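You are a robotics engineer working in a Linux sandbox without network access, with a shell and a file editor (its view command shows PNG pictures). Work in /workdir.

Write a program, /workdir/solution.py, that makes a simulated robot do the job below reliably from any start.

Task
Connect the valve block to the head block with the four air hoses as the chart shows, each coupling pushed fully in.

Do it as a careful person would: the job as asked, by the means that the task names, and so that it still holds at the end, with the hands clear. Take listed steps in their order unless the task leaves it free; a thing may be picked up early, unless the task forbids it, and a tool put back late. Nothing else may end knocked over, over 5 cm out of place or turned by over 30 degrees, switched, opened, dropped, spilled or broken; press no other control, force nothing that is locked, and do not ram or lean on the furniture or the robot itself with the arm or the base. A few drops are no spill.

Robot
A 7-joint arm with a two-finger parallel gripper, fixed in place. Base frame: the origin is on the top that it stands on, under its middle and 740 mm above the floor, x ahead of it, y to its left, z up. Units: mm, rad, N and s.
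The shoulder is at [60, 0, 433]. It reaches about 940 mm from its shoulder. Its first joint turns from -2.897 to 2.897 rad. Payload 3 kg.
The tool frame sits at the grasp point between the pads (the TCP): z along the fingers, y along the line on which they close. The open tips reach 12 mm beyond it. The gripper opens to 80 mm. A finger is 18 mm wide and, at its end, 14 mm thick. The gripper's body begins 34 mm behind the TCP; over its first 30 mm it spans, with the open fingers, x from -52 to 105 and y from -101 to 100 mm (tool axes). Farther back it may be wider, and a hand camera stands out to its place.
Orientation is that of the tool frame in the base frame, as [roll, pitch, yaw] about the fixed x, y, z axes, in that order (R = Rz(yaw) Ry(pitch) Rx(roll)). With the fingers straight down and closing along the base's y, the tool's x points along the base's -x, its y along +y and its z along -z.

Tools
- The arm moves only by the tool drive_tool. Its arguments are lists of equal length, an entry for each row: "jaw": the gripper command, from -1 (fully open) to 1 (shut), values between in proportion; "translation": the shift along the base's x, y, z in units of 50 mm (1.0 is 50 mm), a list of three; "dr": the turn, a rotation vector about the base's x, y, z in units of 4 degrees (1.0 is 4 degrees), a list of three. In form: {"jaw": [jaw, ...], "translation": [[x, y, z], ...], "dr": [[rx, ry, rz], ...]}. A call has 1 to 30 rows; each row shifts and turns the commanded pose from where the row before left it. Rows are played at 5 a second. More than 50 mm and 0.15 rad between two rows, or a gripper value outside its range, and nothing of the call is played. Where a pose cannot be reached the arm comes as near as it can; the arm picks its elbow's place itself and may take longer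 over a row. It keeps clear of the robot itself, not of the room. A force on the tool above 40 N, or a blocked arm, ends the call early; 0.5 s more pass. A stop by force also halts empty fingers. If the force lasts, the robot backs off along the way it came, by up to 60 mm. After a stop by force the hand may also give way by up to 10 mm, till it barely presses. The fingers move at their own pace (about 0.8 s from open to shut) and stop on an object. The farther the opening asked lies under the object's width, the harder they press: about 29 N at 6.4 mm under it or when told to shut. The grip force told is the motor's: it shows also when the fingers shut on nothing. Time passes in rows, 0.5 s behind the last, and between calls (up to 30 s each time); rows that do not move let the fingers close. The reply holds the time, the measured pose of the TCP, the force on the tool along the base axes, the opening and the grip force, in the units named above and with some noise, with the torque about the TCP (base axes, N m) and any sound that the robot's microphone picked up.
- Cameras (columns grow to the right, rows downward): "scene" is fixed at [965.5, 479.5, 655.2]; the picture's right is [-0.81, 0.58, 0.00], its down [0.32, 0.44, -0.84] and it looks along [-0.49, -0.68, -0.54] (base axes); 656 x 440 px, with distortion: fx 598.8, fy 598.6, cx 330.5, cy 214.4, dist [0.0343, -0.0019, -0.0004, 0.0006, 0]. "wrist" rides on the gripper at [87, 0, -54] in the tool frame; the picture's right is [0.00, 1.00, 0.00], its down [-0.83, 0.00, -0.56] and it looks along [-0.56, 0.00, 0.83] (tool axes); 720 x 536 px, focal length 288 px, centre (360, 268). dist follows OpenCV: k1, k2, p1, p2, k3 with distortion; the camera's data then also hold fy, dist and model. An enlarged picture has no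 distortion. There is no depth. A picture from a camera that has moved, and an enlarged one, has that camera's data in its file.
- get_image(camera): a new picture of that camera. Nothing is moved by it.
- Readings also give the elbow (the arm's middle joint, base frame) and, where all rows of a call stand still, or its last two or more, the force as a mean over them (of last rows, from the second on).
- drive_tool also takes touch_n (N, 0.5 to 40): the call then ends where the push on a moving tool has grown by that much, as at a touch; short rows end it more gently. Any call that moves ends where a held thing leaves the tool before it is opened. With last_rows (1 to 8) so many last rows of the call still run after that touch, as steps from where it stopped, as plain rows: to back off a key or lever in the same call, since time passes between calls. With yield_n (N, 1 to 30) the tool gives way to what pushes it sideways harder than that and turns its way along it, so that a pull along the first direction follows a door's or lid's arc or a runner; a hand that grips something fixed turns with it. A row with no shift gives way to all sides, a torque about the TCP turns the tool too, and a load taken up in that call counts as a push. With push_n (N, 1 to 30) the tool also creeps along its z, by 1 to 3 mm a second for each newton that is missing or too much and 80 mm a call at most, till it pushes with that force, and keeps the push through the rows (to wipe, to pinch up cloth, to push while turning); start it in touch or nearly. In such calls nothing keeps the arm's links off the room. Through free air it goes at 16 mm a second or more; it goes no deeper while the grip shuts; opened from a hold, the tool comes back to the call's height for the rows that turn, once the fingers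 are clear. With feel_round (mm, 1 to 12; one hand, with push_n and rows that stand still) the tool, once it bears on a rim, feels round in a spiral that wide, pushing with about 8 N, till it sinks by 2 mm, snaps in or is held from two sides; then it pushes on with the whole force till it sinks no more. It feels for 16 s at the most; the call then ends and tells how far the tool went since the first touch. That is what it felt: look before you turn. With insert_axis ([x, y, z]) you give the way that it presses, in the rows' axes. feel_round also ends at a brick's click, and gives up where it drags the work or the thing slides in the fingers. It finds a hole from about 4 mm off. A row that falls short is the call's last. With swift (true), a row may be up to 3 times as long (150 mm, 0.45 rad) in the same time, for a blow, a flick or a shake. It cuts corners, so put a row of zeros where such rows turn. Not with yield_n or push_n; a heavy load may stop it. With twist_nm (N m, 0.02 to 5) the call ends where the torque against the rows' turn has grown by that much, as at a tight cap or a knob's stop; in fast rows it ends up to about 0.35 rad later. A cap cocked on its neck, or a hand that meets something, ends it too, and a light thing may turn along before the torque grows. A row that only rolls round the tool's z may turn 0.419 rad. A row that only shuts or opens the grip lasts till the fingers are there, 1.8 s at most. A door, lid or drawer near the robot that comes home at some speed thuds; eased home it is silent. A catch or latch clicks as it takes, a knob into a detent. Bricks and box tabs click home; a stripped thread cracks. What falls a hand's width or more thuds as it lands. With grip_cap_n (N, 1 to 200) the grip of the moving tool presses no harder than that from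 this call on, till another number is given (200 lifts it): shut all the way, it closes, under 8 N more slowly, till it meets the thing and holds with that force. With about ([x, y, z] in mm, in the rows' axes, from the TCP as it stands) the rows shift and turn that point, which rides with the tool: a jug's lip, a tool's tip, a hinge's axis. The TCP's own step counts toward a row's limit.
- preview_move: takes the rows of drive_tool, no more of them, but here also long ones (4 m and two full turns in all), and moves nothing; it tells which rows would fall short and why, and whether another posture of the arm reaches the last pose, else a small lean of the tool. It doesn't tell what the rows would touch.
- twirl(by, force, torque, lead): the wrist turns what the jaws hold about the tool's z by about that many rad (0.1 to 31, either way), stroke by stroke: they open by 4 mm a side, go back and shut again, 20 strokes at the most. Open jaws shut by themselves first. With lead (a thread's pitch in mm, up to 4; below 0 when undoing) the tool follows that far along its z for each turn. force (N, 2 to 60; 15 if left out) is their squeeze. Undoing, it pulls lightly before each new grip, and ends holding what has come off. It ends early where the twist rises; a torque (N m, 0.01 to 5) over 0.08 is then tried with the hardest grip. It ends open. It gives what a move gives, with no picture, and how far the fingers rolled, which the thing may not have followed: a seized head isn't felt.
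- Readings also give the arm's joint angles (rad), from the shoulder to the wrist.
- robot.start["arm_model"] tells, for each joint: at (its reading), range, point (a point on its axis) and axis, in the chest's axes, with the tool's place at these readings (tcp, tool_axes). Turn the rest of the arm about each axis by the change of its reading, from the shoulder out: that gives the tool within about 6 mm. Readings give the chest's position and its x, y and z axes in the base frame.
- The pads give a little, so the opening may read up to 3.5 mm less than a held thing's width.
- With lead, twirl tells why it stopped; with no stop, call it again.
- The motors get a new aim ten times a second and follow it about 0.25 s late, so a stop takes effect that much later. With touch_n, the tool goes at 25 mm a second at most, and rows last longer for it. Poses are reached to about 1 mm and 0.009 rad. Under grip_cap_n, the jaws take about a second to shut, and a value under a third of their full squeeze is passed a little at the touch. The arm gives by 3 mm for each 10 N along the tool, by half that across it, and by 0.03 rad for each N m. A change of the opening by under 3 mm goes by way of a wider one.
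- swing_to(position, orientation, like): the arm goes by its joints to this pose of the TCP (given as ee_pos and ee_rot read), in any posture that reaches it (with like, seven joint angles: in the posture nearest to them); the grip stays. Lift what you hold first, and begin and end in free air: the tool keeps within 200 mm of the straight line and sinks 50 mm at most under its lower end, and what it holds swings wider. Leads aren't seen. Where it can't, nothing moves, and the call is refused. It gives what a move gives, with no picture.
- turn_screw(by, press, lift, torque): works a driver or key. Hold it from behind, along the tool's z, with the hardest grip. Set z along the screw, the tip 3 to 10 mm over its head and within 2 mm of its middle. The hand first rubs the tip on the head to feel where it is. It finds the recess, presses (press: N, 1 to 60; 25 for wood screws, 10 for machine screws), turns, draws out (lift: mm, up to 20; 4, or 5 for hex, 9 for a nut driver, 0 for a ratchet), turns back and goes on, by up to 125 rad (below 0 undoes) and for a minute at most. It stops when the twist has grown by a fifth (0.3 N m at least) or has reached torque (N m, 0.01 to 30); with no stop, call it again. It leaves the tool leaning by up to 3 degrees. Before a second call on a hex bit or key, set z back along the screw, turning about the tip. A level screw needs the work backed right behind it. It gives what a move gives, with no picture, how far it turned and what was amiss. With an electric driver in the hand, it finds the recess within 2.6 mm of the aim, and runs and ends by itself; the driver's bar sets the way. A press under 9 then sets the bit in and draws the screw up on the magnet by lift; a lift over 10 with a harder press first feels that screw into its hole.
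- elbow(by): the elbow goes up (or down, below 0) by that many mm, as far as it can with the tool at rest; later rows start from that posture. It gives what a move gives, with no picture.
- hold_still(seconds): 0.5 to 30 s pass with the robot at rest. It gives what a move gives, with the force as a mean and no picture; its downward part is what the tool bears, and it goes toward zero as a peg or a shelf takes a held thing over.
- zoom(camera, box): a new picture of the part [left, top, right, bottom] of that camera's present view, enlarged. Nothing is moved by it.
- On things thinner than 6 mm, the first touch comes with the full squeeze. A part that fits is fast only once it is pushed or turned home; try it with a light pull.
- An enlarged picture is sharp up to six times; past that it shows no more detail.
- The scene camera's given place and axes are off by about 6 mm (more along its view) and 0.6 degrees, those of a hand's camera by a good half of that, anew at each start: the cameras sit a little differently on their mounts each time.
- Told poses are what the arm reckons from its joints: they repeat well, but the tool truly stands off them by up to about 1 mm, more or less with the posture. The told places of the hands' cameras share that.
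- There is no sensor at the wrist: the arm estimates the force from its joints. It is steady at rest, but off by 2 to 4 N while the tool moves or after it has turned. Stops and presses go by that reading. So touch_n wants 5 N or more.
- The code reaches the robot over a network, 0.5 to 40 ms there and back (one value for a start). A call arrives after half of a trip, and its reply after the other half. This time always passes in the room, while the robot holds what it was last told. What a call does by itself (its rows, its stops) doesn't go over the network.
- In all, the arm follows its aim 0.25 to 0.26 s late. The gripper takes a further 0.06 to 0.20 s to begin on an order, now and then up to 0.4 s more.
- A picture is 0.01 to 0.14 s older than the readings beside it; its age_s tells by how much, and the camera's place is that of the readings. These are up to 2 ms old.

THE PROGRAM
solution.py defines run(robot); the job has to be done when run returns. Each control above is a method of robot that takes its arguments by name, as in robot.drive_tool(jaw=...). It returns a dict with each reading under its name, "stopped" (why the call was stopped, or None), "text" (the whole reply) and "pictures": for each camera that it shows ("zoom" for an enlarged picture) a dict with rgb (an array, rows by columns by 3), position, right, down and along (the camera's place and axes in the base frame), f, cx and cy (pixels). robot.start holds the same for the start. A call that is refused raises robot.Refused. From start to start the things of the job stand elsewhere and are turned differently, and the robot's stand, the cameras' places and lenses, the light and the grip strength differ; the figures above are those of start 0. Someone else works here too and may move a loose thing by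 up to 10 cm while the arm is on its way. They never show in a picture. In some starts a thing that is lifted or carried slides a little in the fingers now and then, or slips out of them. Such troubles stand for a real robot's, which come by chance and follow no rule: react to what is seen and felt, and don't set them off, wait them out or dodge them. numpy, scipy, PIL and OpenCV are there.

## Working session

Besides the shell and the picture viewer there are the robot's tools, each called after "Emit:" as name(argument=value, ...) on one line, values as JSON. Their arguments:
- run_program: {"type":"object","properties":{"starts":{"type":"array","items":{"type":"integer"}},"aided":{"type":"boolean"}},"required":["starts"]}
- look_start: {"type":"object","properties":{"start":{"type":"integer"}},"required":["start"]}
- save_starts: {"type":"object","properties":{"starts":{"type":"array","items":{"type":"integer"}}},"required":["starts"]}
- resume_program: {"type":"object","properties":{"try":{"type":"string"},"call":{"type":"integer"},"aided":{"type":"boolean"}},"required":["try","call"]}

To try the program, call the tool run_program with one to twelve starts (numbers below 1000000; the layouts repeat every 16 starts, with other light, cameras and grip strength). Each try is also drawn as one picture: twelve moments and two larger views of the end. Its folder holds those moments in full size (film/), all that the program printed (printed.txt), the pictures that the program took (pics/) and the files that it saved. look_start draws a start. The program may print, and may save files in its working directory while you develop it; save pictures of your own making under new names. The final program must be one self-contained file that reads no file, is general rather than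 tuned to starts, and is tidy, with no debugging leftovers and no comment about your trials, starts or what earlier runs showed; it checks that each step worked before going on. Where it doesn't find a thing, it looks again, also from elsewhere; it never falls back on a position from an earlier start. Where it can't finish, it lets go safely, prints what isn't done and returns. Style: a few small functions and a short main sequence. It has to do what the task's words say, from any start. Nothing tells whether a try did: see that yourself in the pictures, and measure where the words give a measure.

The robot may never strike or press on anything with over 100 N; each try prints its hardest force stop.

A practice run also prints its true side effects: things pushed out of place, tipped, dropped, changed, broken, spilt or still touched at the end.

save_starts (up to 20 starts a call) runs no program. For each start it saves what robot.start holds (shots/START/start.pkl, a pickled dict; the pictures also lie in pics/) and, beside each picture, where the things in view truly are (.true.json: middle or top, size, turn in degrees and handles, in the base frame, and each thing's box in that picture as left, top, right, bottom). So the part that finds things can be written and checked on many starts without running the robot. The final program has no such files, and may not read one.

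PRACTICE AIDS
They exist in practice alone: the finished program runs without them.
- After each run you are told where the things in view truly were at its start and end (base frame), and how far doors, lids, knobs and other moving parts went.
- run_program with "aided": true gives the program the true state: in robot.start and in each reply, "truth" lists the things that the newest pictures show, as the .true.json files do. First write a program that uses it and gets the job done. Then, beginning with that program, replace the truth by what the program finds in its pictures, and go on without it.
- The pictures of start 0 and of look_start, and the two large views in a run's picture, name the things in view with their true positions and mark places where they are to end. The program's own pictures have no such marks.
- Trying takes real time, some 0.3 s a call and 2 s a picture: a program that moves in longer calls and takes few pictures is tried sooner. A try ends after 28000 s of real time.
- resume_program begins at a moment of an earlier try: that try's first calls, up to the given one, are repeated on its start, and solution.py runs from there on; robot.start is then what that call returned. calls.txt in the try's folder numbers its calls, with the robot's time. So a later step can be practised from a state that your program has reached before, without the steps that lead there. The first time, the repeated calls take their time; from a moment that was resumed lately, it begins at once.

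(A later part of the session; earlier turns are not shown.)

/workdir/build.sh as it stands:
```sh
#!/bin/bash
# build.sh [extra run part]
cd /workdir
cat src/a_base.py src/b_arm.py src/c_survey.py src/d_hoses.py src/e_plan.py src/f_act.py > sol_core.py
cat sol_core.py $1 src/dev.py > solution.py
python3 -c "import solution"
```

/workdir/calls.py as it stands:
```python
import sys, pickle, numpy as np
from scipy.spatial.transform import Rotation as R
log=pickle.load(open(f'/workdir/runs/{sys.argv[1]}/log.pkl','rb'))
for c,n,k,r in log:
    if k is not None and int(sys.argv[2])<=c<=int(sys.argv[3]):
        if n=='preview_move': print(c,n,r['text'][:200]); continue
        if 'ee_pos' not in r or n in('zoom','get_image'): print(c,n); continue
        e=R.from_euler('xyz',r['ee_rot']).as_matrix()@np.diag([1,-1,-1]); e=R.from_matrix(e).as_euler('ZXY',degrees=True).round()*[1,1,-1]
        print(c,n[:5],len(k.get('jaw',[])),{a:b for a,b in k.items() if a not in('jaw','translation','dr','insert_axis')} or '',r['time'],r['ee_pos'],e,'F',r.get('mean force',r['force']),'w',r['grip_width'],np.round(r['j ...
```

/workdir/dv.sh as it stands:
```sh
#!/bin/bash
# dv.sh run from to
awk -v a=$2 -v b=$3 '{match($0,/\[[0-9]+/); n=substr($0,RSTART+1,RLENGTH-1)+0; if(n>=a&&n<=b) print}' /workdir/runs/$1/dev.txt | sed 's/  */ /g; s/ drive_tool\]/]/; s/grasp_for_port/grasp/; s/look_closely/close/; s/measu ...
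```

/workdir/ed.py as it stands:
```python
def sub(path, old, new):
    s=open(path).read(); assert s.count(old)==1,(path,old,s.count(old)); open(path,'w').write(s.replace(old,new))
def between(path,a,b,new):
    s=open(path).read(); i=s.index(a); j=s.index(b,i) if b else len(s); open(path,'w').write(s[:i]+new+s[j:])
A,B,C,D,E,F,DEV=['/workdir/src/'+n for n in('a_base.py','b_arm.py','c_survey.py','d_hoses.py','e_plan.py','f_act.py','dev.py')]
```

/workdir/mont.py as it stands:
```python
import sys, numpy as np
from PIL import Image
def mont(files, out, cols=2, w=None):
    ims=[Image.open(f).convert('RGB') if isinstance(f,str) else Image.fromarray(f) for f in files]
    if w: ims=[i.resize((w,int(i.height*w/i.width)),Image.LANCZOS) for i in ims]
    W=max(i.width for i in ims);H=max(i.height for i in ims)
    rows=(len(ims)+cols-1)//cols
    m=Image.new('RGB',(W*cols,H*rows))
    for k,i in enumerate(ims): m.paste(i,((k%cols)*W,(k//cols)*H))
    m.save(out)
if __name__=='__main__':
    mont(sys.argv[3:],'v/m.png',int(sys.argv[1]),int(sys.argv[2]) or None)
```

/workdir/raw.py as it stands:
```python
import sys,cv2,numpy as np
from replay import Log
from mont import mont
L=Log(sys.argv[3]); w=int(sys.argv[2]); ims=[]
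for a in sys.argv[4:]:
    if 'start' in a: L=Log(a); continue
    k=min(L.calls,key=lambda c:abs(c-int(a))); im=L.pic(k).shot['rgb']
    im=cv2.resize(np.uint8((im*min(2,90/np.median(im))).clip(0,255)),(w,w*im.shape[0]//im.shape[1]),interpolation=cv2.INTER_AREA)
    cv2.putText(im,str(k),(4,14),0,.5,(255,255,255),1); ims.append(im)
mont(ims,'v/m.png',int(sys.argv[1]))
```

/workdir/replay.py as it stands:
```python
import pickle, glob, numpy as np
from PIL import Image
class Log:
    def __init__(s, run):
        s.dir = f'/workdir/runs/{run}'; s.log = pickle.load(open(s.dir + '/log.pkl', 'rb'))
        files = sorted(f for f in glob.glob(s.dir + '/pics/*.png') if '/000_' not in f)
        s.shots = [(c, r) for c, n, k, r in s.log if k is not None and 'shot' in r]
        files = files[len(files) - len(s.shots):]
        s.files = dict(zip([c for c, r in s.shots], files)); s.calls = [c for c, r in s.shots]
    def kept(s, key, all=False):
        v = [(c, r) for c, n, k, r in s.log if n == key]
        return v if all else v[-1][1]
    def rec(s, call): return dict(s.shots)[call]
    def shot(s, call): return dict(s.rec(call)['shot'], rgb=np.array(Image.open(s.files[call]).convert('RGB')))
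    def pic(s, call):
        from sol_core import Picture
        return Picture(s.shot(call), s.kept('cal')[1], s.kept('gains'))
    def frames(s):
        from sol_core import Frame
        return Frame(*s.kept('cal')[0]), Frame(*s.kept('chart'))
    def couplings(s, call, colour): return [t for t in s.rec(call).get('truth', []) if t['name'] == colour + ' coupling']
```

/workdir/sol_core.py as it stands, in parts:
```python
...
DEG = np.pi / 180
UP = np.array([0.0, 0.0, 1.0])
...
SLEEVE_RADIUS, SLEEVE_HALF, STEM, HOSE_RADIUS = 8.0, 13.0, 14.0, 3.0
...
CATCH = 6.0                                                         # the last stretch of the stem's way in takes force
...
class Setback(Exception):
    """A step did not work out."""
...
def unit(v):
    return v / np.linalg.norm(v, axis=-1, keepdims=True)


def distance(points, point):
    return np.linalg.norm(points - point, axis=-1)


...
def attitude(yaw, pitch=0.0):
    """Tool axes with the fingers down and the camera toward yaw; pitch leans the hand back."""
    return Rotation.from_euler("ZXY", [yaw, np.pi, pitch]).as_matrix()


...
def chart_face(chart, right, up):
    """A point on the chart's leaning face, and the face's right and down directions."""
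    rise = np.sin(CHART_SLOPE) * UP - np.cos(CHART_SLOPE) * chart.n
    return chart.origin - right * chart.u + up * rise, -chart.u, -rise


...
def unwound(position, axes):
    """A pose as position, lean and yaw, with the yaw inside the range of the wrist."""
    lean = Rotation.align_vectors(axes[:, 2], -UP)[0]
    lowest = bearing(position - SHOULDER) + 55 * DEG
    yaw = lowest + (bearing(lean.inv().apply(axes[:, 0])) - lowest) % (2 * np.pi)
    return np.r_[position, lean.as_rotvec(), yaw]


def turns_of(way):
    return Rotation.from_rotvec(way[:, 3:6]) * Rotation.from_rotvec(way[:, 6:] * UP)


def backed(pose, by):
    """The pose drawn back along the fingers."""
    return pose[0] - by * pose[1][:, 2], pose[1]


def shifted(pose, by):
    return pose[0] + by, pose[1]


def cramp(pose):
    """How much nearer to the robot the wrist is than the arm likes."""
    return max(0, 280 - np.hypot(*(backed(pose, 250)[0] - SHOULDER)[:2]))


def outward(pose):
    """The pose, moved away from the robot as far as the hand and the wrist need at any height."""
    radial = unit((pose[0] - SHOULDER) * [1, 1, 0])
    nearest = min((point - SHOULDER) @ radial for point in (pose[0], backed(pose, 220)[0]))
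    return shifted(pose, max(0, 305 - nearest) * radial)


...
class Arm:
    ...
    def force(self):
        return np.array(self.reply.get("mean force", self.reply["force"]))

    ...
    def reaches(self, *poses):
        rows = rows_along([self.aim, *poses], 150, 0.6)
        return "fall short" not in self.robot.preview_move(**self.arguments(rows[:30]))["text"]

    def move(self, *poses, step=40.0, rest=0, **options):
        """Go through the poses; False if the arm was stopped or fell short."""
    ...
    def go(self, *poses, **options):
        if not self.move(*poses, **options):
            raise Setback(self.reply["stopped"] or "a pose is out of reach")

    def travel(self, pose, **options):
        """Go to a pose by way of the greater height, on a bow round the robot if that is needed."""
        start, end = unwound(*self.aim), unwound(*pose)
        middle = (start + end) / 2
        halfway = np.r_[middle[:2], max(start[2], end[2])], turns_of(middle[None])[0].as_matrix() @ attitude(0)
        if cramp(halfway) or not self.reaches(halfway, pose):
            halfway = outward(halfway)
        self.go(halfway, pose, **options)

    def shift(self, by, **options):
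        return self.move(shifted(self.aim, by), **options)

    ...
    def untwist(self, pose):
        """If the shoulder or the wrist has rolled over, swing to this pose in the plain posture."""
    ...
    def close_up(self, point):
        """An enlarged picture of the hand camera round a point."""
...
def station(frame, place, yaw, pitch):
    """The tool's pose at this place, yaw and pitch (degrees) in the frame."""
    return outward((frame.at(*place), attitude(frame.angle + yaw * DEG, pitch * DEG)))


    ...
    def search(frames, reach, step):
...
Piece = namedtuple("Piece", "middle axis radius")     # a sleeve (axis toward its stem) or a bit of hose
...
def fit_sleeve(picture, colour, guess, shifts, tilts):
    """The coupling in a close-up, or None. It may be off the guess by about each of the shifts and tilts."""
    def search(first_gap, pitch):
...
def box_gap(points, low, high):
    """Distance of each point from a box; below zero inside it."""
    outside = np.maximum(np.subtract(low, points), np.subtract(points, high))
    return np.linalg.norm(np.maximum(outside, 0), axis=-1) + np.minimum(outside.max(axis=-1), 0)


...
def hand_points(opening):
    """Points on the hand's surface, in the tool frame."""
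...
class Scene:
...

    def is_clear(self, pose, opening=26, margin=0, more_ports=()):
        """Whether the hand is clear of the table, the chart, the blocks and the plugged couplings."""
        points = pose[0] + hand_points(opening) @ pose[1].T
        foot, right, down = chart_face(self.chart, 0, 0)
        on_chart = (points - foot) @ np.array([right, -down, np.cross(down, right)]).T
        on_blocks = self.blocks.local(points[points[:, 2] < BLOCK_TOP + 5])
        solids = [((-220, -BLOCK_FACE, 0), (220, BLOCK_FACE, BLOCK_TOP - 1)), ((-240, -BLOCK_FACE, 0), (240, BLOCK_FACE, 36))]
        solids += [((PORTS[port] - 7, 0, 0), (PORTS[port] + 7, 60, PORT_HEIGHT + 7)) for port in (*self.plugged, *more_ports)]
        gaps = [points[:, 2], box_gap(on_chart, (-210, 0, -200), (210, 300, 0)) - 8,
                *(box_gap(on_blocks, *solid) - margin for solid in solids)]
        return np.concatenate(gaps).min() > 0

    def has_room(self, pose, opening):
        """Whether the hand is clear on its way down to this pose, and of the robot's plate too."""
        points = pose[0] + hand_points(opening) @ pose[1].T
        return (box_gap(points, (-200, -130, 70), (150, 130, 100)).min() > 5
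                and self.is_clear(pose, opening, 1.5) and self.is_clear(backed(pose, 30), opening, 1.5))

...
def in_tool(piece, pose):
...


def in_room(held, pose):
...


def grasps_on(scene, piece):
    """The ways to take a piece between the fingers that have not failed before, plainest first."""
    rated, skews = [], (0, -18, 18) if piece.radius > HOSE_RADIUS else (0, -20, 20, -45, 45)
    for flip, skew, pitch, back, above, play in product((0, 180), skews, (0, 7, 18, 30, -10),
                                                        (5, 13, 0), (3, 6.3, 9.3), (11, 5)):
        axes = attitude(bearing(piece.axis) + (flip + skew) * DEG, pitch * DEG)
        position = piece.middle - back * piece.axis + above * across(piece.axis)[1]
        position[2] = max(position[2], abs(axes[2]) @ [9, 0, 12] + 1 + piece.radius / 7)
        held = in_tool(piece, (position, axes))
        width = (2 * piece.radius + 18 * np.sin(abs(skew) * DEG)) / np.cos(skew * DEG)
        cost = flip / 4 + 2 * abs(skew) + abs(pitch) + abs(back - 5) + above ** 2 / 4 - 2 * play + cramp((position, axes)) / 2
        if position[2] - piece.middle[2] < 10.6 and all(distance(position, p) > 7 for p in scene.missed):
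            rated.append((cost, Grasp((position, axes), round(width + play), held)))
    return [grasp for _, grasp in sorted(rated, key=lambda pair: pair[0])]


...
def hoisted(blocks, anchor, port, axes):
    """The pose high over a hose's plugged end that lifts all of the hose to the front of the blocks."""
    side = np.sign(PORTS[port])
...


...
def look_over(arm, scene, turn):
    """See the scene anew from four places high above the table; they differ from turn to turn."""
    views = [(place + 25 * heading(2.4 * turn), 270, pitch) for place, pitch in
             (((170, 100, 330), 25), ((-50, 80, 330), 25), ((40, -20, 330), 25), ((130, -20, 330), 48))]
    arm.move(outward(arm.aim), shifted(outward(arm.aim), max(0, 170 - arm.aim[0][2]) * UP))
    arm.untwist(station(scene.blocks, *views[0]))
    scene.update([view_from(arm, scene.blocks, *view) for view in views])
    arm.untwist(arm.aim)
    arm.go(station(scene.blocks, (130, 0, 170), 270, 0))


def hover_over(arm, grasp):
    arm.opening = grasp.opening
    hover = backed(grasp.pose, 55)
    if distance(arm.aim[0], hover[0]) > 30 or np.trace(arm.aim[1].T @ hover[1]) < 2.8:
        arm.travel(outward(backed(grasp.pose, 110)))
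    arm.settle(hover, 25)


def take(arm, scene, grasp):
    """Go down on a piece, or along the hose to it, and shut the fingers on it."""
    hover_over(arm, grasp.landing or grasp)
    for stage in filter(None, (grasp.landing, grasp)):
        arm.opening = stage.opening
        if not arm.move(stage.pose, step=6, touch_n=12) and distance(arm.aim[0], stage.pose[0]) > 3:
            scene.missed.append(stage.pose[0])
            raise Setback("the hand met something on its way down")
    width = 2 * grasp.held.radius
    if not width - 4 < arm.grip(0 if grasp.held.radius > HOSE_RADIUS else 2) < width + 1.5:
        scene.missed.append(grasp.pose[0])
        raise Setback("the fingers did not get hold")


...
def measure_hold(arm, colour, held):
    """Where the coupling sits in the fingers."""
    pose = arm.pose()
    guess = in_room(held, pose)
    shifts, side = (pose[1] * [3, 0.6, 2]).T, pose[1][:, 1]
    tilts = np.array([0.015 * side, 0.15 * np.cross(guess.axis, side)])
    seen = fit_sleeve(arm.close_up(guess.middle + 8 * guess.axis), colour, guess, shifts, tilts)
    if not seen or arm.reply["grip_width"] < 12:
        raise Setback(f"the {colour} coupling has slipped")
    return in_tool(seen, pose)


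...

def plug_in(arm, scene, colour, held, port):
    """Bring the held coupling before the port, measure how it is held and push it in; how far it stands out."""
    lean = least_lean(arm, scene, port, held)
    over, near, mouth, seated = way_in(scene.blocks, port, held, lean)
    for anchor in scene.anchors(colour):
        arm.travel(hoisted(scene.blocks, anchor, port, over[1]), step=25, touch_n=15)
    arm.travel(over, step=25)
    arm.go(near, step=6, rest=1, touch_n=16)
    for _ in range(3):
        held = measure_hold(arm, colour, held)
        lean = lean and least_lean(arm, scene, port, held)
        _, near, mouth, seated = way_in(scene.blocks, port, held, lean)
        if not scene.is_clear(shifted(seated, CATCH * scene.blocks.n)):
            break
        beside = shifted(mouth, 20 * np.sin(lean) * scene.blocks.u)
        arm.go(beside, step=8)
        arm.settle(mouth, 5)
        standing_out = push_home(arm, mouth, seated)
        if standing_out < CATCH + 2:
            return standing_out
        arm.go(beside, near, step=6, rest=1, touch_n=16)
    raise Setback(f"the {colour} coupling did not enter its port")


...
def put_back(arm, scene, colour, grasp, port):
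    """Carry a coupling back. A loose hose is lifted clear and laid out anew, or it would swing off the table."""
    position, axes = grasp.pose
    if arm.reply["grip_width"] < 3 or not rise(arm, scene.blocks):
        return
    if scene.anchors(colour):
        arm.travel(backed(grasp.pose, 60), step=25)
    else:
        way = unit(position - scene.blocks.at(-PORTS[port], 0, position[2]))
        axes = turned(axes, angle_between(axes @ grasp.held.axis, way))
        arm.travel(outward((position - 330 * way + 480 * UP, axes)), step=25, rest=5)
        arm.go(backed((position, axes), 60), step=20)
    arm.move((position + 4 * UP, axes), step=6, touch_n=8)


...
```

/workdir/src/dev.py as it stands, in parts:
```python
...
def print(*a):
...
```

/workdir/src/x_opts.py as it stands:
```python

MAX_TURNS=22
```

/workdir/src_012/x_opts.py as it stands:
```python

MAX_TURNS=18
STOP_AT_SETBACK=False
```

```bash
cd /workdir && grep -H "measure_hold" runs/01[236]*/dev.txt runs/03*/dev.txt | python3 -c "
import sys,re,numpy as np
E=[]
for l in sys.stdin:
    m=re.search(r'\[\s*([-\d.]+)\s+([-\d.]+)\s*\] ([-\d.]+) q([-\d.]+) truth \[\s*([-\d.]+)\s+([-\d.]+)\s+([-\d.]+)\s*\] tilt (\d+)',l)
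    if not m: continue
    x,z,p,q,tx,ty,tz,t=map(float,m.groups()); s=1 if abs(p)<90 else -1
    e=(x+s-tx,z-tz); E.append((*e,q))
    if s<0 or q<0.65 or abs(e[0])>1.5 or abs(e[1])>1.2: print(l.strip()[5:].replace('/dev.txt:',' '))
E=np.array(E);print(len(E),E.mean(0),E.std(0))
"; python3 raw.py 2 500 031_start27 141 152
```

```text
016_start12 [122] measure_hold: [3.2 8.2] 10.0 q1.03 truth [ 5.8 -0.4  8.3] tilt 90
016_start12 [244] measure_hold: [10.9  6.5] 0.9 q1.04 truth [13.8 -0.4  6.7] tilt 90
016_start4 [52] measure_hold: [8.1 2.1] -11.2 q0.43 truth [ 7.4 -0.2  3.1] tilt 90
030_start4 [54] measure_hold: [2.9 2.7] -17.5 q0.43 truth [7.4 0.4 1.7] tilt 90
030_start8 [388] measure_hold: [1.1 5.8] 31.8 q0.60 truth [3.3 0.3 5.8] tilt 90
031_start21 [228] measure_hold: [ 1.9 11.6] 30.1 q0.56 truth [ 3.2 -0.3 12.6] tilt 91
031_start27 [152] measure_hold: [-20.4   9.1] 176.6 q0.32 truth [-17.7  -1.7   5.1] tilt 91
031_start33 [60] measure_hold: [-4.7 11.8] 169.4 q0.70 truth [-5.5  0.1 11.3] tilt 90
031_start33 [428] measure_hold: [1.  9.3] 28.3 q0.73 truth [ 0.9  0.2 10.6] tilt 90
031_start34 [55] measure_hold: [2.1 9.3] 30.6 q0.68 truth [ 2.  -0.9 11.1] tilt 89
031_start34 [283] measure_hold: [2.4 7.8] 19.1 q0.77 truth [ 3.5 -1.   9.9] tilt 90
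173 [-0.11965318 -0.13930636  0.96098266] [0.74388909 0.61028145 0.1482447 ]
```

View /workdir/v/m.png

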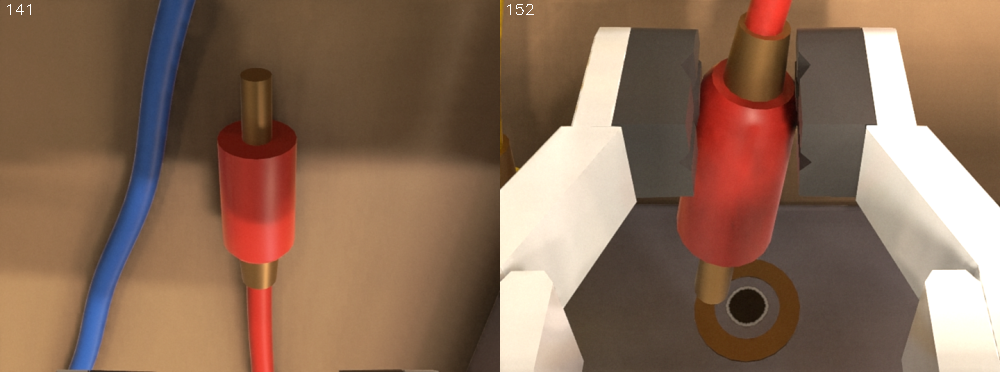

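```bash
cd /workdir && cat replay.py | head -40; cat > t_hold2.py <<'E'
import sys,glob,os
import sol_core as S
from sol_core import *
from replay import Log
from multiprocessing import Pool
def job(run):
    L=Log(run); out=[]
    for c,(col,h,r,pose) in L.kept('hold',True):
        held=Piece(*h); k=[x for x in L.calls if x<=c][-1]; pic=L.pic(k)
        guess=in_room(held,pose); side=pose[1][:,1]
        seen=fit_sleeve(pic,col,guess,(pose[1]*[3,float(sys.argv[1]),2]).T,np.array([float(sys.argv[2])*side,0.15*np.cross(guess.axis,side)]))
        if not seen: print(run,c,'none'); continue
        m=(seen.middle-pose[0])@pose[1]; a=seen.axis@pose[1]
        T=[t for t in L.rec[k]['truth'] if t['name']==col+' coupling']
        t=min(T,key=lambda t:distance(pose[0],t['centre'])); tm=(t['centre']-pose[0])@pose[1]
        out.append((*(m+a-tm),m[1],np.arcsin(a[1])/DEG,S.LAST))
        if abs(a[1])>1.5*DEG or S.LAST<0.6 or abs(m+a-tm).max()>2: print(run,c,m.round(1),np.round(out[-1],1),flush=True)
    return out
if __name__=='__main__':
    runs=[os.path.basename(r) for r in glob.glob('runs/03[01]*')]
    E=np.array(sum(Pool(2).map(job,runs),[])); print(len(E),E.mean(0).round(2),E.std(0).round(2))
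E
export OMP_NUM_THREADS=1; time python3 t_hold2.py 0.8 0.06
```

```text
import pickle, glob, numpy as np
from PIL import Image
class Log:
    def __init__(s, run):
        s.dir = f'/workdir/runs/{run}'; s.log = pickle.load(open(s.dir + '/log.pkl', 'rb'))
        files = sorted(f for f in glob.glob(s.dir + '/pics/*.png') if '/000_' not in f)
        s.shots = [(c, r) for c, n, k, r in s.log if k is not None and 'shot' in r]
        files = files[len(files) - len(s.shots):]
        s.files = dict(zip([c for c, r in s.shots], files)); s.calls = [c for c, r in s.shots]
    def kept(s, key, all=False):
        v = [(c, r) for c, n, k, r in s.log if n == key]
        return v if all else v[-1][1]
    def rec(s, call): return dict(s.shots)[call]
    def shot(s, call): return dict(s.rec(call)['shot'], rgb=np.array(Image.open(s.files[call]).convert('RGB')))
    def pic(s, call):
        from sol_core import Picture
        return Picture(s.shot(call), s.kept('cal')[1], s.kept('gains'))
    def frames(s):
        from sol_core import Frame
        return Frame(*s.kept('cal')[0]), Frame(*s.kept('chart'))
    def couplings(s, call, colour): return [t for t in s.rec(call).get('truth', []) if t['name'] == colour + ' coupling']multiprocessing.pool.RemoteTraceback: 
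"""
Traceback (most recent call last):
  File "/workdir/t_hold2.py", line 14, in job
    T=[t for t in L.rec[k]['truth'] if t['name']==col+' coupling']
                  ~~~~~^^^
TypeError: 'method' object is not subscriptable
"""

The above exception was the direct cause of the following exception:

Traceback (most recent call last):
  File "/workdir/t_hold2.py", line 21, in <module>
    E=np.array(sum(Pool(2).map(job,runs),[])); print(len(E),E.mean(0).round(2),E.std(0).round(2))
                   ~~~~~~~~~~~^^^^^^^^^^
TypeError: 'method' object is not subscriptable

real	0m8.343s
user	0m12.673s
sys	0m1.785s
```

```bash
cd /workdir && sed -i "s/L.rec\[k\]/L.rec(k)/" t_hold2.py; export OMP_NUM_THREADS=1; time python3 t_hold2.py 0.8 0.06
```

```text
031_start23 270 [15.5 -0.5  9.5] [-0.6  0.   0.3 -0.5 -3.2  1. ]
031_start34 55 [ 2.1 -0.5  9.3] [ 1.   0.5 -1.3 -0.5  1.6  0.7]
030_start4 54 [2.9 0.8 2.7] [-3.5  0.4  0.7  0.8 -0.1  0.4]
031_start34 401 [15.  -0.9  5.6] [-0.1  0.7 -0.3 -0.9 -1.7  1.2]
030_start13 76 [13.1  0.3 11.5] [-0.   0.4  0.4  0.3  2.2  1. ]
030_start14 376 [4.4 0.9 5.4] [ 0.4  2.  -0.2  0.9  0.2  1. ]
030_start14 411 [5.2 0.9 6.1] [ 0.7  2.  -0.2  0.9  0.   1.1]
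031_start27 152 [-17.5  -1.3   4.3] [ -0.7   0.2  -1.1  -1.3 -10.    0.5]
031_start21 228 [ 1.9  0.  11.6] [-0.4  0.3 -0.6  0.   0.1  0.6]
104 [-0.04  0.4  -0.02  0.24 -0.01  0.95] [0.66 0.63 0.5  0.53 1.14 0.15]
real	1m36.790s
user	2m56.164s
sys	0m11.856s
```

```bash
cd /workdir && python3 - <<'E'
from ed import *
between(B,'    def travel(self','    def shift(self','')
sub(B,'''def backed(''','''def between(start, end, share):
    """The pose at this share of the way."""
    way = (1 - share) * unwound(*start) + share * unwound(*end)
    return way[:3], turns_of(way[None])[0].as_matrix() @ attitude(0)


def backed(''')
sub(E,'''def grasps_on(''','''def gateway(scene, pose, other):
    """The lowest pose over this one from which the way to the other keeps well off the chart."""
    for height in range(0, 200, 25):
        above = outward(shifted(pose, height * UP)) if height else pose
        way = [between(above, end, share) for end in (pose, other) for share in np.arange(0, 0.5, 0.05)]
        if all(scene.chart_gap(step) > 20 for step in way):
            break
    return above


def route(arm, scene, pose):
    """The poses that lead to this one over the blocks, round the robot and clear of the chart."""
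    start, end = gateway(scene, arm.aim, pose), gateway(scene, pose, arm.aim)
    halfway = shifted(between(start, end, 0.5), abs(start[0][2] - end[0][2]) / 2 * UP)
    if cramp(halfway) or not arm.reaches(start, halfway, end):
        halfway = outward(halfway)
    return start, halfway, end, pose


def grasps_on(''')
between(E,'    def is_clear(self','        on_blocks =','''    def chart_gap(self, pose):
        foot, right, down = chart_face(self.chart, 0, 0)
        points = (pose[0] + hand_points(26) @ pose[1].T - foot) @ np.array([right, -down, np.cross(down, right)]).T
        return box_gap(points, (-210, 0, -200), (210, 300, 0)).min()

    def is_clear(self, pose, opening=26, margin=0, more_ports=()):
        """Whether the hand is clear of the table, the chart, the blocks and the plugged couplings."""
        points = pose[0] + hand_points(opening) @ pose[1].T
''')
between(E,'        gaps = [points[:, 2], box_gap(on_chart','    def has_room','''        return (points[:, 2].min() > 0 and self.chart_gap(pose) > 8
                and all(np.all(box_gap(on_blocks, *solid) > margin) for solid in solids))

''')
sub(F,'''    arm.move(outward(arm.aim), shifted(outward(arm.aim), max(0, 170 - arm.aim[0][2]) * UP))
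    arm.untwist(station(scene.blocks, *views[0]))
''','''    first, raised = station(scene.blocks, *views[0]), outward(shifted(arm.aim, 40 * UP))
    arm.move(raised, gateway(scene, shifted(raised, max(0, 170 - raised[0][2]) * UP), first))
    arm.untwist(first)
''')
sub(F,"def hover_over(arm, grasp):","def hover_over(arm, scene, grasp):")
sub(F,"arm.travel(outward(backed(grasp.pose, 110)))","arm.go(*route(arm, scene, outward(backed(grasp.pose, 110))))")
sub(F,"hover_over(arm, grasp.landing or grasp)","hover_over(arm, scene, grasp.landing or grasp)")
sub(F,"            hover_over(arm, grasp)","            hover_over(arm, scene, grasp)")
sub(F,"arm.travel(hoisted(scene.blocks, anchor, port, over[1]), step=25, touch_n=15)","arm.go(*route(arm, scene, hoisted(scene.blocks, anchor, port, over[1])), step=25, touch_n=15)")
sub(F,"arm.travel(over, step=25)","arm.go(*route(arm, scene, over), step=25)")
sub(F,"arm.travel(backed(grasp.pose, 60), step=25)","arm.go(*route(arm, scene, backed(grasp.pose, 60)), step=25)")
sub(F,'''        arm.travel(outward((position - 330 * way + 480 * UP, axes)), step=25, rest=5)
        arm.go(backed((position, axes), 60), step=20)
''','''        high, low = outward((position - 330 * way + 480 * UP, axes)), backed((position, axes), 60)
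        arm.go(*route(arm, scene, high), step=25, rest=5)
        arm.go(gateway(scene, low, high), low, step=20)
''')
between(F,'    shifts, side = (pose[1]','def plug_in(','''    shifts, side = (pose[1] * [3, 0.8, 2]).T, pose[1][:, 1]
    tilts = np.array([0.06 * side, 0.15 * np.cross(guess.axis, side)])
    seen = fit_sleeve(arm.close_up(guess.middle + 8 * guess.axis), colour, guess, shifts, tilts)
    if not seen or arm.reply["grip_width"] < 12:
        raise Setback(f"the {colour} coupling has slipped")
    (middle, axis, radius), skew = in_tool(seen, pose), seen.axis @ side
    aside = np.array([0, skew - np.clip(skew, -0.05, 0.05), 0])
    overhang = abs(middle[0] - np.clip([middle[0] - SLEEVE_HALF, middle[0] + SLEEVE_HALF], -9, 9).mean())
    return Piece(middle + overhang * aside, unit(axis + aside), radius)


def push_home(arm, mouth, seated):
    """Push the coupling into the port and try it with a light pull; how far it still stands out."""
    unloaded, out = arm.force(), unit(mouth[0] - seated[0])
    off_line = np.cross(out, np.cross(arm.aim[0] - seated[0], out))
    arm.move(shifted(seated, off_line / 4 - 9 * out), step=1.5, rest=2, touch_n=25)
    home = arm.pose()
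    standing_out = 0 if "snap" in arm.reply["text"] else (home[0] - seated[0]) @ out
    for pull in (2, 4, 6, 8):
        if standing_out > 1:
            break
        arm.move(shifted(home, pull * out), step=4, rest=3)
        if (unloaded - arm.force()) @ out > 5:
            break
        standing_out = CATCH * ((arm.pose()[0] - home[0]) @ out > 4)
    arm.move(home)
    return standing_out if standing_out > 1 else 0


''')
E
./build.sh src/x_opts.py; grep -n "travel" sol_core.py; python3 calls.py 031_start21 92 103;  ./dv.sh 031_start33 365 420 150;  python3 calls.py 031_start33 380 395
```

```text
92 zoom
93 drive 4  130.7 [576.3, 70.1, 31.7] [-90.   0.   0.] F [-1.2, 2.2, 0.5] w 14.5 
94 drive 2  131.6 [576.3, 70.3, 31.8] [-90.   0.   0.] F [-1.3, 1.29, 0.75] w 14.5 
95 drive 20 {'touch_n': 25} 136.1 [575.9, 53.2, 31.4] [-90.  -0.  -0.] F [-1.01, 18.56, -0.29] w 14.5 
96 drive 3  137.2 [575.9, 53.2, 31.4] [-90.  -0.  -0.] F [-1.82, 15.5, 0.03] w 14.5 
97 drive 3  138.3 [576.0, 53.2, 31.4] [-90.  -0.  -0.] F [-1.32, 10.82, -0.05] w 14.5 
98 drive 3  139.5 [576.0, 53.2, 31.4] [-90.  -0.  -0.] F [-0.82, 6.32, 0.23] w 14.5 
99 drive 3  140.6 [576.0, 53.3, 31.3] [-90.  -0.  -0.] F [-1.48, 3.17, 0.5] w 14.5 
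100 drive 3  141.7 [576.2, 53.3, 31.3] [-90.  -0.  -0.] F [-3.27, -1.96, 1.14] w 14.5 
101 drive 3  142.8 [576.2, 53.3, 31.2] [-90.  -0.  -0.] F [-0.58, -5.16, 0.23] w 14.5 
102 drive 1  143.6 [575.9, 53.2, 31.5] [-90.  -0.  -1.] F [0.0, 21.5, -1.2] w 14.5 
103 drive 1  145.4 [575.9, 53.3, 31.4] [-90.  -0.  -0.] F [-0.32, -0.7, -0.25] w 26.6 
[369] over: r | y | g | b -233,-54,9 h156 p4, 201,-233,9 h336 p4 chart [17. -235.]
[370] grasp: blue 4 [11.7 7.6] 2.8 open 28
[374] close: -232,-56,9 h159 p-0 q0.79 err [-0.6 0. 0.5] -1 tilt 90
[375] grasp: blue 4 [12.1 8.1] 7.1 open 21
[384] hold: [11.1 8.5] 6.4 q0.96 truth [11.7 0.8 8. ] tilt 90
 [388] heard: snap
[409] over: r | y | g | b 118,-203,9 h309 p4 chart [17. -235.]
[410] grasp: blue 1 [0.4 9.6] 26.0 open 27
[415] close: 118,-202,9 h308 p2 q0.90 err [-0.7 -0.3 -0. ] -4 tilt 92
[416] grasp: blue 1 [0.4 9.6] 27.8 open 27
380 preview_move every row is in reach
381 preview_move every row is in reach
382 drive 16  602.7 [431.3, -0.2, 88.9] [-91.   0.   7.] F [-0.9, 3.3, 0.2] w 14.6 
383 drive 9 {'touch_n': 16} 605.3 [431.9, -0.4, 43.5] [-91.   0.   7.] F [0.0, -0.5, 1.5] w 14.6 
384 zoom
385 drive 4  608.3 [431.1, -22.1, 32.1] [-91.   0.   6.] F [-1.1, -1.0, 0.5] w 14.6 
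386 drive 2  609.2 [431.1, -22.2, 32.2] [-91.   0.   6.] F [-1.05, -1.21, 1.46] w 14.6 
387 drive 2  610.2 [431.6, -23.0, 33.1] [-90.   0.   6.] F [0.8, -0.6, 2.4] w 14.6 
388 drive 20 {'touch_n': 25} 614.7 [431.9, -40.2, 33.2] [-89.  -0.   6.] F [-1.43, 22.87, -0.79] w 14.6 
389 drive 3  615.8 [432.0, -40.2, 33.1] [-90.  -0.   6.] F [-2.06, 18.92, -0.48] w 14.6 
390 drive 3  617.0 [432.0, -40.2, 33.1] [-90.  -0.   6.] F [-1.27, 12.35, -1.06] w 14.6 
391 drive 3  618.1 [432.1, -40.2, 33.0] [-90.  -0.   6.] F [-1.09, 8.65, -0.63] w 14.6 
392 drive 3  619.2 [432.1, -40.2, 33.0] [-90.  -0.   6.] F [0.86, 3.4, -0.85] w 14.6 
393 drive 3  620.4 [432.2, -40.2, 32.9] [-90.  -0.   6.] F [0.26, -4.24, -1.8] w 14.6 
394 drive 3  621.5 [432.3, -39.9, 32.8] [-90.  -0.   7.] F [-0.19, -7.83, -2.43] w 14.6 
395 drive 1  622.2 [431.9, -40.3, 33.0] [-89.  -0.   6.] F [-2.3, 24.5, -0.2] w 14.6 
```

```bash
cd /workdir && python3 - <<'E'
from replay import Log
L=Log('031_start33')
for c in L.calls:
    if c>380: print(c,[(t['centre'],t['yaw'],t['tilt']) for t in L.couplings(c,'blue')])
E
python3 raw.py 2 600 031_start33 448 450
```

```text
384 [([602.0, -288.0, 9.0], -138.0, 93), ([431.0, -13.0, 37.0], -125.0, 90)]
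402 [([598.0, -290.0, 9.0], -138.0, 92), ([432.0, -53.0, 26.0], 146.0, 90)]
404 [([598.0, -290.0, 9.0], -138.0, 92), ([432.0, -53.0, 26.0], 146.0, 90)]
406 [([598.0, -290.0, 9.0], -138.0, 92), ([432.0, -53.0, 26.0], 146.0, 90)]
408 [([598.0, -290.0, 9.0], -138.0, 92), ([432.0, -53.0, 26.0], 146.0, 90)]
415 [([598.0, -290.0, 9.0], -138.0, 92), ([432.0, -53.0, 26.0], 146.0, 90)]
428 [([623.0, -16.0, 37.0], -179.0, 90), ([432.0, -53.0, 26.0], 179.0, 90)]
446 [([624.0, -53.0, 26.0], -178.0, 91), ([432.0, -53.0, 26.0], 173.0, 90)]
448 [([624.0, -53.0, 26.0], -178.0, 91), ([432.0, -53.0, 26.0], 173.0, 90)]
450 [([624.0, -53.0, 26.0], -178.0, 91), ([432.0, -53.0, 26.0], 173.0, 90)]
452 [([624.0, -53.0, 26.0], -178.0, 91), ([432.0, -53.0, 26.0], 173.0, 90)]
```

View /workdir/v/m.png

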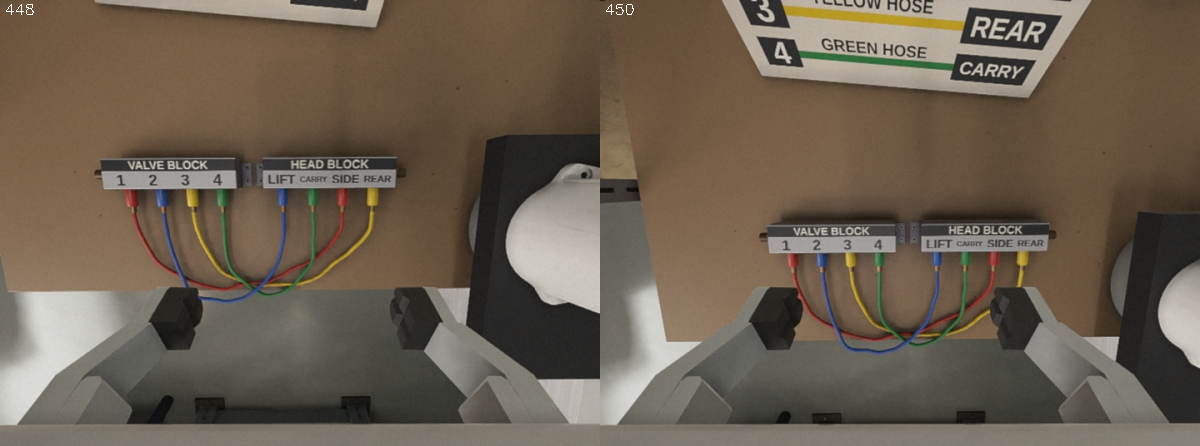

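```bash
cd /workdir && python3 - <<'E'
from ed import *
between(F,'def push_home(','def plug_in(','''def holds_fast(arm, unloaded, out):
    """Whether the held coupling stays put under a light pull."""
    home = arm.pose()
    for pull in (2, 4, 6):
        arm.move(shifted(home, pull * out), step=4, rest=3)
        if (unloaded - arm.force()) @ out > 5:
            break
    return (arm.pose()[0] - home[0]) @ out < 3.5


def push_home(arm, mouth, seated):
    """Push the held coupling into the port; how far it still stands out, zero if it has latched."""
    unloaded, out = arm.force(), unit(mouth[0] - seated[0])
    off_line = np.cross(out, np.cross(arm.aim[0] - seated[0], out))
    arm.move(shifted(seated, off_line / 4 - 9 * out), step=1.5, rest=2, touch_n=25)
    reached = arm.pose()
    standing_out = (reached[0] - seated[0]) @ out
    if "snap" in arm.reply["text"] or standing_out < 1:
        standing_out = 0 if holds_fast(arm, unloaded, out) else CATCH
    arm.move(shifted(reached, -2 * out), step=4)
    return standing_out


''')
E
./build.sh src/x_opts.py
```

```text
(no output)
```

Emit:
run_program(starts=[47,45,35,46,38,41,42,44], aided=true)

```text
start 47: the program ran to its end; ended at 595 s after 388 calls; force stops 0; side effects: none; picture: runs/032_start47/film.png
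truly, at the start (base frame, mm): red hose middle [466.0, 175.0, 6.0]; red coupling middle [657.0, 363.0, 8.0], turned 130.0 degrees; red coupling middle [274.0, -10.0, 12.0], turned 137.0 degrees; blue hose middle [486.0, 75.0, 4.0]; blue coupling middle [646.0, 245.0, 8.0], turned 137.0 degrees; blue coupling middle [324.0, -94.0, 8.0], turned 137.0 degrees; yellow hose middle [376.0, 171.0, 4.0]; yellow coupling middle [566.0, 333.0, 8.0], turned 131.0 degrees; yellow coupling middle [188.0, 9.0, 8.0], turned 131.0 degrees; green hose middle [380.0, 71.0, 8.0]; green coupling middle [574.0, 142.0, 9.0], turned 88.0 degrees
truly, at the end (base frame, mm): red hose middle [282.0, 368.0, 11.0]; red coupling middle [477.0, 402.0, 26.0], turned 45.0 degrees; red coupling middle [239.0, 166.0, 26.0], turned -135.0 degrees; blue hose middle [292.0, 384.0, 16.0]; blue coupling middle [443.0, 369.0, 26.0], turned 45.0 degrees; blue coupling middle [308.0, 233.0, 26.0], turned -135.0 degrees; yellow hose middle [228.0, 313.0, 14.0]; yellow coupling middle [409.0, 334.0, 26.0], turned -135.0 degrees; yellow coupling middle [206.0, 131.0, 26.0], turned 44.0 degrees; green hose middle [260.0, 337.0, 19.0]; green coupling middle [376.0, 301.0, 26.0], turned -135.0 degrees; green coupling middle [274.0, 199.0, 26.0], turned 45.0 degrees; hose chart middle [591.0, -21.0, 133.0], turned -138.0 degrees
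[388] All four hoses are connected.

start 45: the program ran to its end; ended at 677 s after 457 calls; force stops 0; side effects: none; picture: runs/032_start45/film.png
truly, at the start (base frame, mm): red hose middle [490.0, -168.0, 4.0]; red coupling middle [758.0, -160.0, 8.0], turned 94.0 degrees; red coupling middle [223.0, -146.0, 8.0], turned 80.0 degrees; blue hose middle [355.0, -258.0, 4.0]; blue coupling middle [589.0, -265.0, 8.0], turned 88.0 degrees; blue coupling middle [121.0, -249.0, 8.0], turned 88.0 degrees; yellow hose middle [495.0, -18.0, 4.0]; yellow coupling middle [743.0, -30.0, 8.0], turned 87.0 degrees; yellow coupling middle [246.0, -6.0, 8.0], turned 87.0 degrees; green hose middle [304.0, -197.0, 4.0]; green coupling middle [517.0, -218.0, 8.0], turned 84.0 degrees; green coupling middle [91.0, -173.0, 8.0], turned 85.0 degrees; hose chart middle [423.0, -418.0, 133.0], turned -179.0 degrees
truly, at the end (base frame, mm): red hose middle [404.0, 62.0, 13.0]; red coupling middle [572.0, -53.0, 26.0], turned 1.0 degrees; red coupling middle [236.0, -53.0, 26.0], turned 179.0 degrees; blue hose middle [426.0, 65.0, 18.0]; blue coupling middle [524.0, -53.0, 26.0], turned 0.0 degrees; blue coupling middle [332.0, -53.0, 26.0], turned 180.0 degrees; yellow hose middle [334.0, 59.0, 12.0]; yellow coupling middle [476.0, -53.0, 26.0], turned 0.0 degrees; yellow coupling middle [188.0, -53.0, 26.0], turned 179.0 degrees; green hose middle [357.0, 58.0, 18.0]; green coupling middle [428.0, -53.0, 26.0], turned 0.0 degrees; green coupling middle [284.0, -53.0, 26.0], turned -180.0 degrees; hose chart middle [423.0, -418.0, 133.0], turned -179.0 degrees
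[95] Trying again: the yellow coupling has not latched yet
[457] All four hoses are connected.

start 35: the program ran to its end; ended at 694 s after 430 calls; force stops 0; side effects: none; picture: runs/032_start35/film.png
truly, at the start (base frame, mm): red hose middle [439.0, 426.0, 4.0]; red coupling middle [590.0, 647.0, 8.0], turned 150.0 degrees; red coupling middle [257.0, 230.0, 8.0], turned 132.0 degrees; blue hose middle [471.0, 328.0, 4.0]; blue coupling middle [619.0, 509.0, 8.0], turned 140.0 degrees; blue coupling middle [321.0, 149.0, 8.0], turned 140.0 degrees; yellow hose middle [328.0, 360.0, 4.0]; yellow coupling middle [525.0, 506.0, 8.0], turned 119.0 degrees; yellow coupling middle [175.0, 167.0, 8.0], turned 153.0 degrees; green hose middle [379.0, 273.0, 4.0]; green coupling middle [525.0, 429.0, 8.0], turned 136.0 degrees; green coupling middle [230.0, 120.0, 8.0], turned 136.0 degrees; hose chart middle [589.0, 230.0, 133.0], turned -134.0 degrees
truly, at the end (base frame, mm): red hose middle [209.0, 508.0, 13.0]; red coupling middle [406.0, 544.0, 26.0], turned 45.0 degrees; red coupling middle [168.0, 307.0, 26.0], turned -135.0 degrees; blue hose middle [219.0, 523.0, 18.0]; blue coupling middle [373.0, 510.0, 26.0], turned 45.0 degrees; blue coupling middle [237.0, 374.0, 26.0], turned -135.0 degrees; yellow hose middle [154.0, 452.0, 14.0]; yellow coupling middle [337.0, 477.0, 26.0], turned -135.0 degrees; yellow coupling middle [135.0, 273.0, 26.0], turned 44.0 degrees; green hose middle [174.0, 469.0, 17.0]; green coupling middle [304.0, 443.0, 26.0], turned 45.0 degrees; green coupling middle [203.0, 340.0, 26.0], turned -134.0 degrees; hose chart middle [589.0, 230.0, 133.0], turned -134.0 degrees
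[269] Trying again: there is no room to take the blue hose
[430] All four hoses are connected.

start 46: the program ran to its end; ended at 868 s after 513 calls; force stops 0; side effects: none; picture: runs/032_start46/film.png
truly, at the start (base frame, mm): red hose middle [463.0, -137.0, 6.0]; red coupling middle [724.0, -192.0, 8.0], turned -110.0 degrees; red coupling middle [196.0, -128.0, 9.0], turned -87.0 degrees; blue hose middle [438.0, -285.0, 4.0]; blue coupling middle [672.0, -289.0, 8.0], turned 89.0 degrees; blue coupling middle [204.0, -279.0, 8.0], turned 89.0 degrees; yellow hose middle [555.0, -156.0, 4.0]; yellow coupling middle [803.0, -147.0, 8.0], turned 91.0 degrees; yellow coupling middle [308.0, -145.0, 8.0], turned 79.0 degrees; green hose middle [479.0, -230.0, 4.0]; green coupling middle [693.0, -223.0, 8.0], turned 91.0 degrees; green coupling middle [265.0, -232.0, 8.0], turned 91.0 degrees
truly, at the end (base frame, mm): red hose middle [478.0, 38.0, 27.0]; red coupling middle [671.0, -53.0, 26.0], turned -179.0 degrees; red coupling middle [336.0, -53.0, 26.0], turned -1.0 degrees; blue hose middle [524.0, 64.0, 18.0]; blue coupling middle [624.0, -53.0, 26.0], turned 0.0 degrees; blue coupling middle [432.0, -53.0, 26.0], turned -179.0 degrees; yellow hose middle [436.0, 59.0, 18.0]; yellow coupling middle [576.0, -53.0, 26.0], turned 0.0 degrees; yellow coupling middle [288.0, -53.0, 26.0], turned 180.0 degrees; green hose middle [458.0, 57.0, 13.0]; green coupling middle [528.0, -53.0, 26.0], turned -1.0 degrees; green coupling middle [384.0, -53.0, 26.0], turned -179.0 degrees; hose chart middle [515.0, -438.0, 133.0], turned -174.0 degrees
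[38] Trying again: there is no room to take the red hose
[61] Trying again: there is no room to take the red hose
[88] Trying again: the hand met something on its way down
[102] Trying again: there is no room to take the red hose
[191] Trying again: the hand met something on its way down
[215] Trying again: the hand met something on its way down
[513] All four hoses are connected.

start 38: the program ran to its end; ended at 646 s after 405 calls; force stops 0; side effects: none; picture: runs/032_start38/film.png
truly, at the start (base frame, mm): red hose middle [485.0, -174.0, 4.0]; red coupling middle [754.0, -171.0, 8.0], turned 90.0 degrees; red coupling middle [216.0, -174.0, 8.0], turned 90.0 degrees; blue hose middle [431.0, -254.0, 6.0]; blue coupling middle [660.0, -303.0, 8.0], turned 77.0 degrees; blue coupling middle [200.0, -216.0, 8.0], turned 83.0 degrees; yellow hose middle [581.0, -275.0, 4.0]; yellow coupling middle [830.0, -270.0, 8.0], turned 90.0 degrees; yellow coupling middle [332.0, -282.0, 8.0], turned 91.0 degrees; green hose middle [511.0, -219.0, 4.0]; green coupling middle [725.0, -225.0, 8.0], turned 88.0 degrees; green coupling middle [297.0, -210.0, 8.0], turned 88.0 degrees; hose chart middle [493.0, -418.0, 133.0], turned -179.0 degrees
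truly, at the end (base frame, mm): red hose middle [508.0, 61.0, 10.0]; red coupling middle [672.0, -53.0, 26.0], turned 0.0 degrees; red coupling middle [336.0, -52.0, 26.0], turned -180.0 degrees; blue hose middle [526.0, 65.0, 16.0]; blue coupling middle [624.0, -52.0, 26.0], turned 0.0 degrees; blue coupling middle [432.0, -53.0, 26.0], turned -179.0 degrees; yellow hose middle [430.0, 60.0, 21.0]; yellow coupling middle [576.0, -53.0, 26.0], turned -180.0 degrees; yellow coupling middle [288.0, -53.0, 26.0], turned 0.0 degrees; green hose middle [456.0, 58.0, 14.0]; green coupling middle [528.0, -53.0, 26.0], turned -1.0 degrees; green coupling middle [384.0, -53.0, 26.0], turned -179.0 degrees; hose chart middle [493.0, -418.0, 133.0], turned -179.0 degrees
[353] Trying again: stopped in row 4: the held thing left the tool; the commanded pose is now the measured one
[405] All four hoses are connected.

start 41: the program ran to its end; ended at 720 s after 464 calls; force stops 0; side effects: none; picture: runs/032_start41/film.png
truly, at the start (base frame, mm): red hose middle [425.0, 188.0, 4.0]; red coupling middle [600.0, 393.0, 8.0], turned 139.0 degrees; red coupling middle [255.0, -19.0, 8.0], turned 144.0 degrees; blue hose middle [638.0, 177.0, 4.0]; blue coupling middle [825.0, 318.0, 8.0], turned 127.0 degrees; blue coupling middle [451.0, 37.0, 8.0], turned 127.0 degrees; yellow hose middle [382.0, 349.0, 4.0]; yellow coupling middle [557.0, 526.0, 8.0], turned 135.0 degrees; yellow coupling middle [208.0, 171.0, 8.0], turned 135.0 degrees; green hose middle [381.0, 100.0, 6.0]; green coupling middle [555.0, 222.0, 8.0], turned 130.0 degrees; hose chart middle [642.0, 7.0, 133.0], turned -136.0 degrees
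truly, at the end (base frame, mm): red hose middle [280.0, 367.0, 13.0]; red coupling middle [477.0, 402.0, 26.0], turned 46.0 degrees; red coupling middle [240.0, 165.0, 26.0], turned -135.0 degrees; blue hose middle [289.0, 382.0, 18.0]; blue coupling middle [443.0, 369.0, 26.0], turned 46.0 degrees; blue coupling middle [307.0, 233.0, 26.0], turned -135.0 degrees; yellow hose middle [230.0, 313.0, 12.0]; yellow coupling middle [409.0, 334.0, 26.0], turned 45.0 degrees; yellow coupling middle [206.0, 131.0, 26.0], turned -136.0 degrees; green hose middle [247.0, 329.0, 17.0]; green coupling middle [375.0, 301.0, 26.0], turned 46.0 degrees; green coupling middle [274.0, 199.0, 26.0], turned -135.0 degrees; hose chart middle [642.0, 7.0, 133.0], turned -136.0 degrees
[464] All four hoses are connected.

start 42: the program ran to its end; ended at 682 s after 402 calls; force stops 0; side effects: none; picture: runs/032_start42/film.png
truly, at the start (base frame, mm): red hose middle [476.0, -198.0, 4.0]; red coupling middle [745.0, -197.0, 8.0], turned 90.0 degrees; red coupling middle [207.0, -196.0, 8.0], turned 90.0 degrees; blue hose middle [485.0, -274.0, 4.0]; blue coupling middle [719.0, -282.0, 8.0], turned 88.0 degrees; blue coupling middle [252.0, -263.0, 8.0], turned 88.0 degrees; yellow hose middle [526.0, -153.0, 4.0]; yellow coupling middle [775.0, -147.0, 8.0], turned 91.0 degrees; yellow coupling middle [277.0, -159.0, 8.0], turned 91.0 degrees; green hose middle [468.0, -231.0, 4.0]; green coupling middle [682.0, -229.0, 8.0], turned 90.0 degrees; green coupling middle [254.0, -229.0, 8.0], turned 90.0 degrees
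truly, at the end (base frame, mm): red hose middle [509.0, 61.0, 12.0]; red coupling middle [672.0, -53.0, 26.0], turned 0.0 degrees; red coupling middle [336.0, -53.0, 26.0], turned -180.0 degrees; blue hose middle [531.0, 65.0, 20.0]; blue coupling middle [624.0, -51.0, 26.0], turned 180.0 degrees; blue coupling middle [432.0, -53.0, 26.0], turned 0.0 degrees; yellow hose middle [439.0, 58.0, 11.0]; yellow coupling middle [576.0, -52.0, 26.0], turned 0.0 degrees; yellow coupling middle [288.0, -53.0, 26.0], turned -180.0 degrees; green hose middle [456.0, 58.0, 16.0]; green coupling middle [528.0, -52.0, 26.0], turned -1.0 degrees; green coupling middle [384.0, -53.0, 26.0], turned -179.0 degrees; hose chart middle [407.0, -405.0, 133.0], turned -179.0 degrees
[402] All four hoses are connected.

start 44: the program ran to its end; ended at 589 s after 366 calls; force stops 0; side effects: none; picture: runs/032_start44/film.png
truly, at the start (base frame, mm): red hose middle [542.0, -138.0, 6.0]; red coupling middle [810.0, -144.0, 8.0], turned 86.0 degrees; red coupling middle [273.0, -134.0, 8.0], turned 87.0 degrees; blue hose middle [412.0, -210.0, 4.0]; blue coupling middle [646.0, -207.0, 8.0], turned 90.0 degrees; blue coupling middle [178.0, -210.0, 8.0], turned 90.0 degrees; yellow hose middle [589.0, -136.0, 4.0]; yellow coupling middle [834.0, -180.0, 8.0], turned 83.0 degrees; yellow coupling middle [342.0, -104.0, 8.0], turned 88.0 degrees; green hose middle [501.0, -172.0, 4.0]; green coupling middle [715.0, -176.0, 8.0], turned 87.0 degrees; green coupling middle [287.0, -166.0, 8.0], turned 89.0 degrees; pack of hose clips middle [85.0, -450.0, 20.0], turned 174.0 degrees; hose chart middle [536.0, -365.0, 133.0], turned -172.0 degrees; pack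 of ferrules middle [-25.0, -430.0, 20.0], turned 163.0 degrees
truly, at the end (base frame, mm): red hose middle [511.0, 109.0, 11.0]; red coupling middle [672.0, -3.0, 26.0], turned 0.0 degrees; red coupling middle [336.0, -3.0, 26.0], turned 180.0 degrees; blue hose middle [523.0, 115.0, 18.0]; blue coupling middle [624.0, -3.0, 26.0], turned 1.0 degrees; blue coupling middle [432.0, -2.0, 26.0], turned -179.0 degrees; yellow hose middle [439.0, 108.0, 13.0]; yellow coupling middle [576.0, -3.0, 26.0], turned 1.0 degrees; yellow coupling middle [288.0, -3.0, 26.0], turned -180.0 degrees; green hose middle [458.0, 108.0, 16.0]; green coupling middle [528.0, -2.0, 26.0], turned -1.0 degrees; green coupling middle [384.0, -3.0, 26.0], turned -180.0 degrees; hose chart middle [536.0, -365.0, 133.0], turned -172.0 degrees
[366] All four hoses are connected.
```

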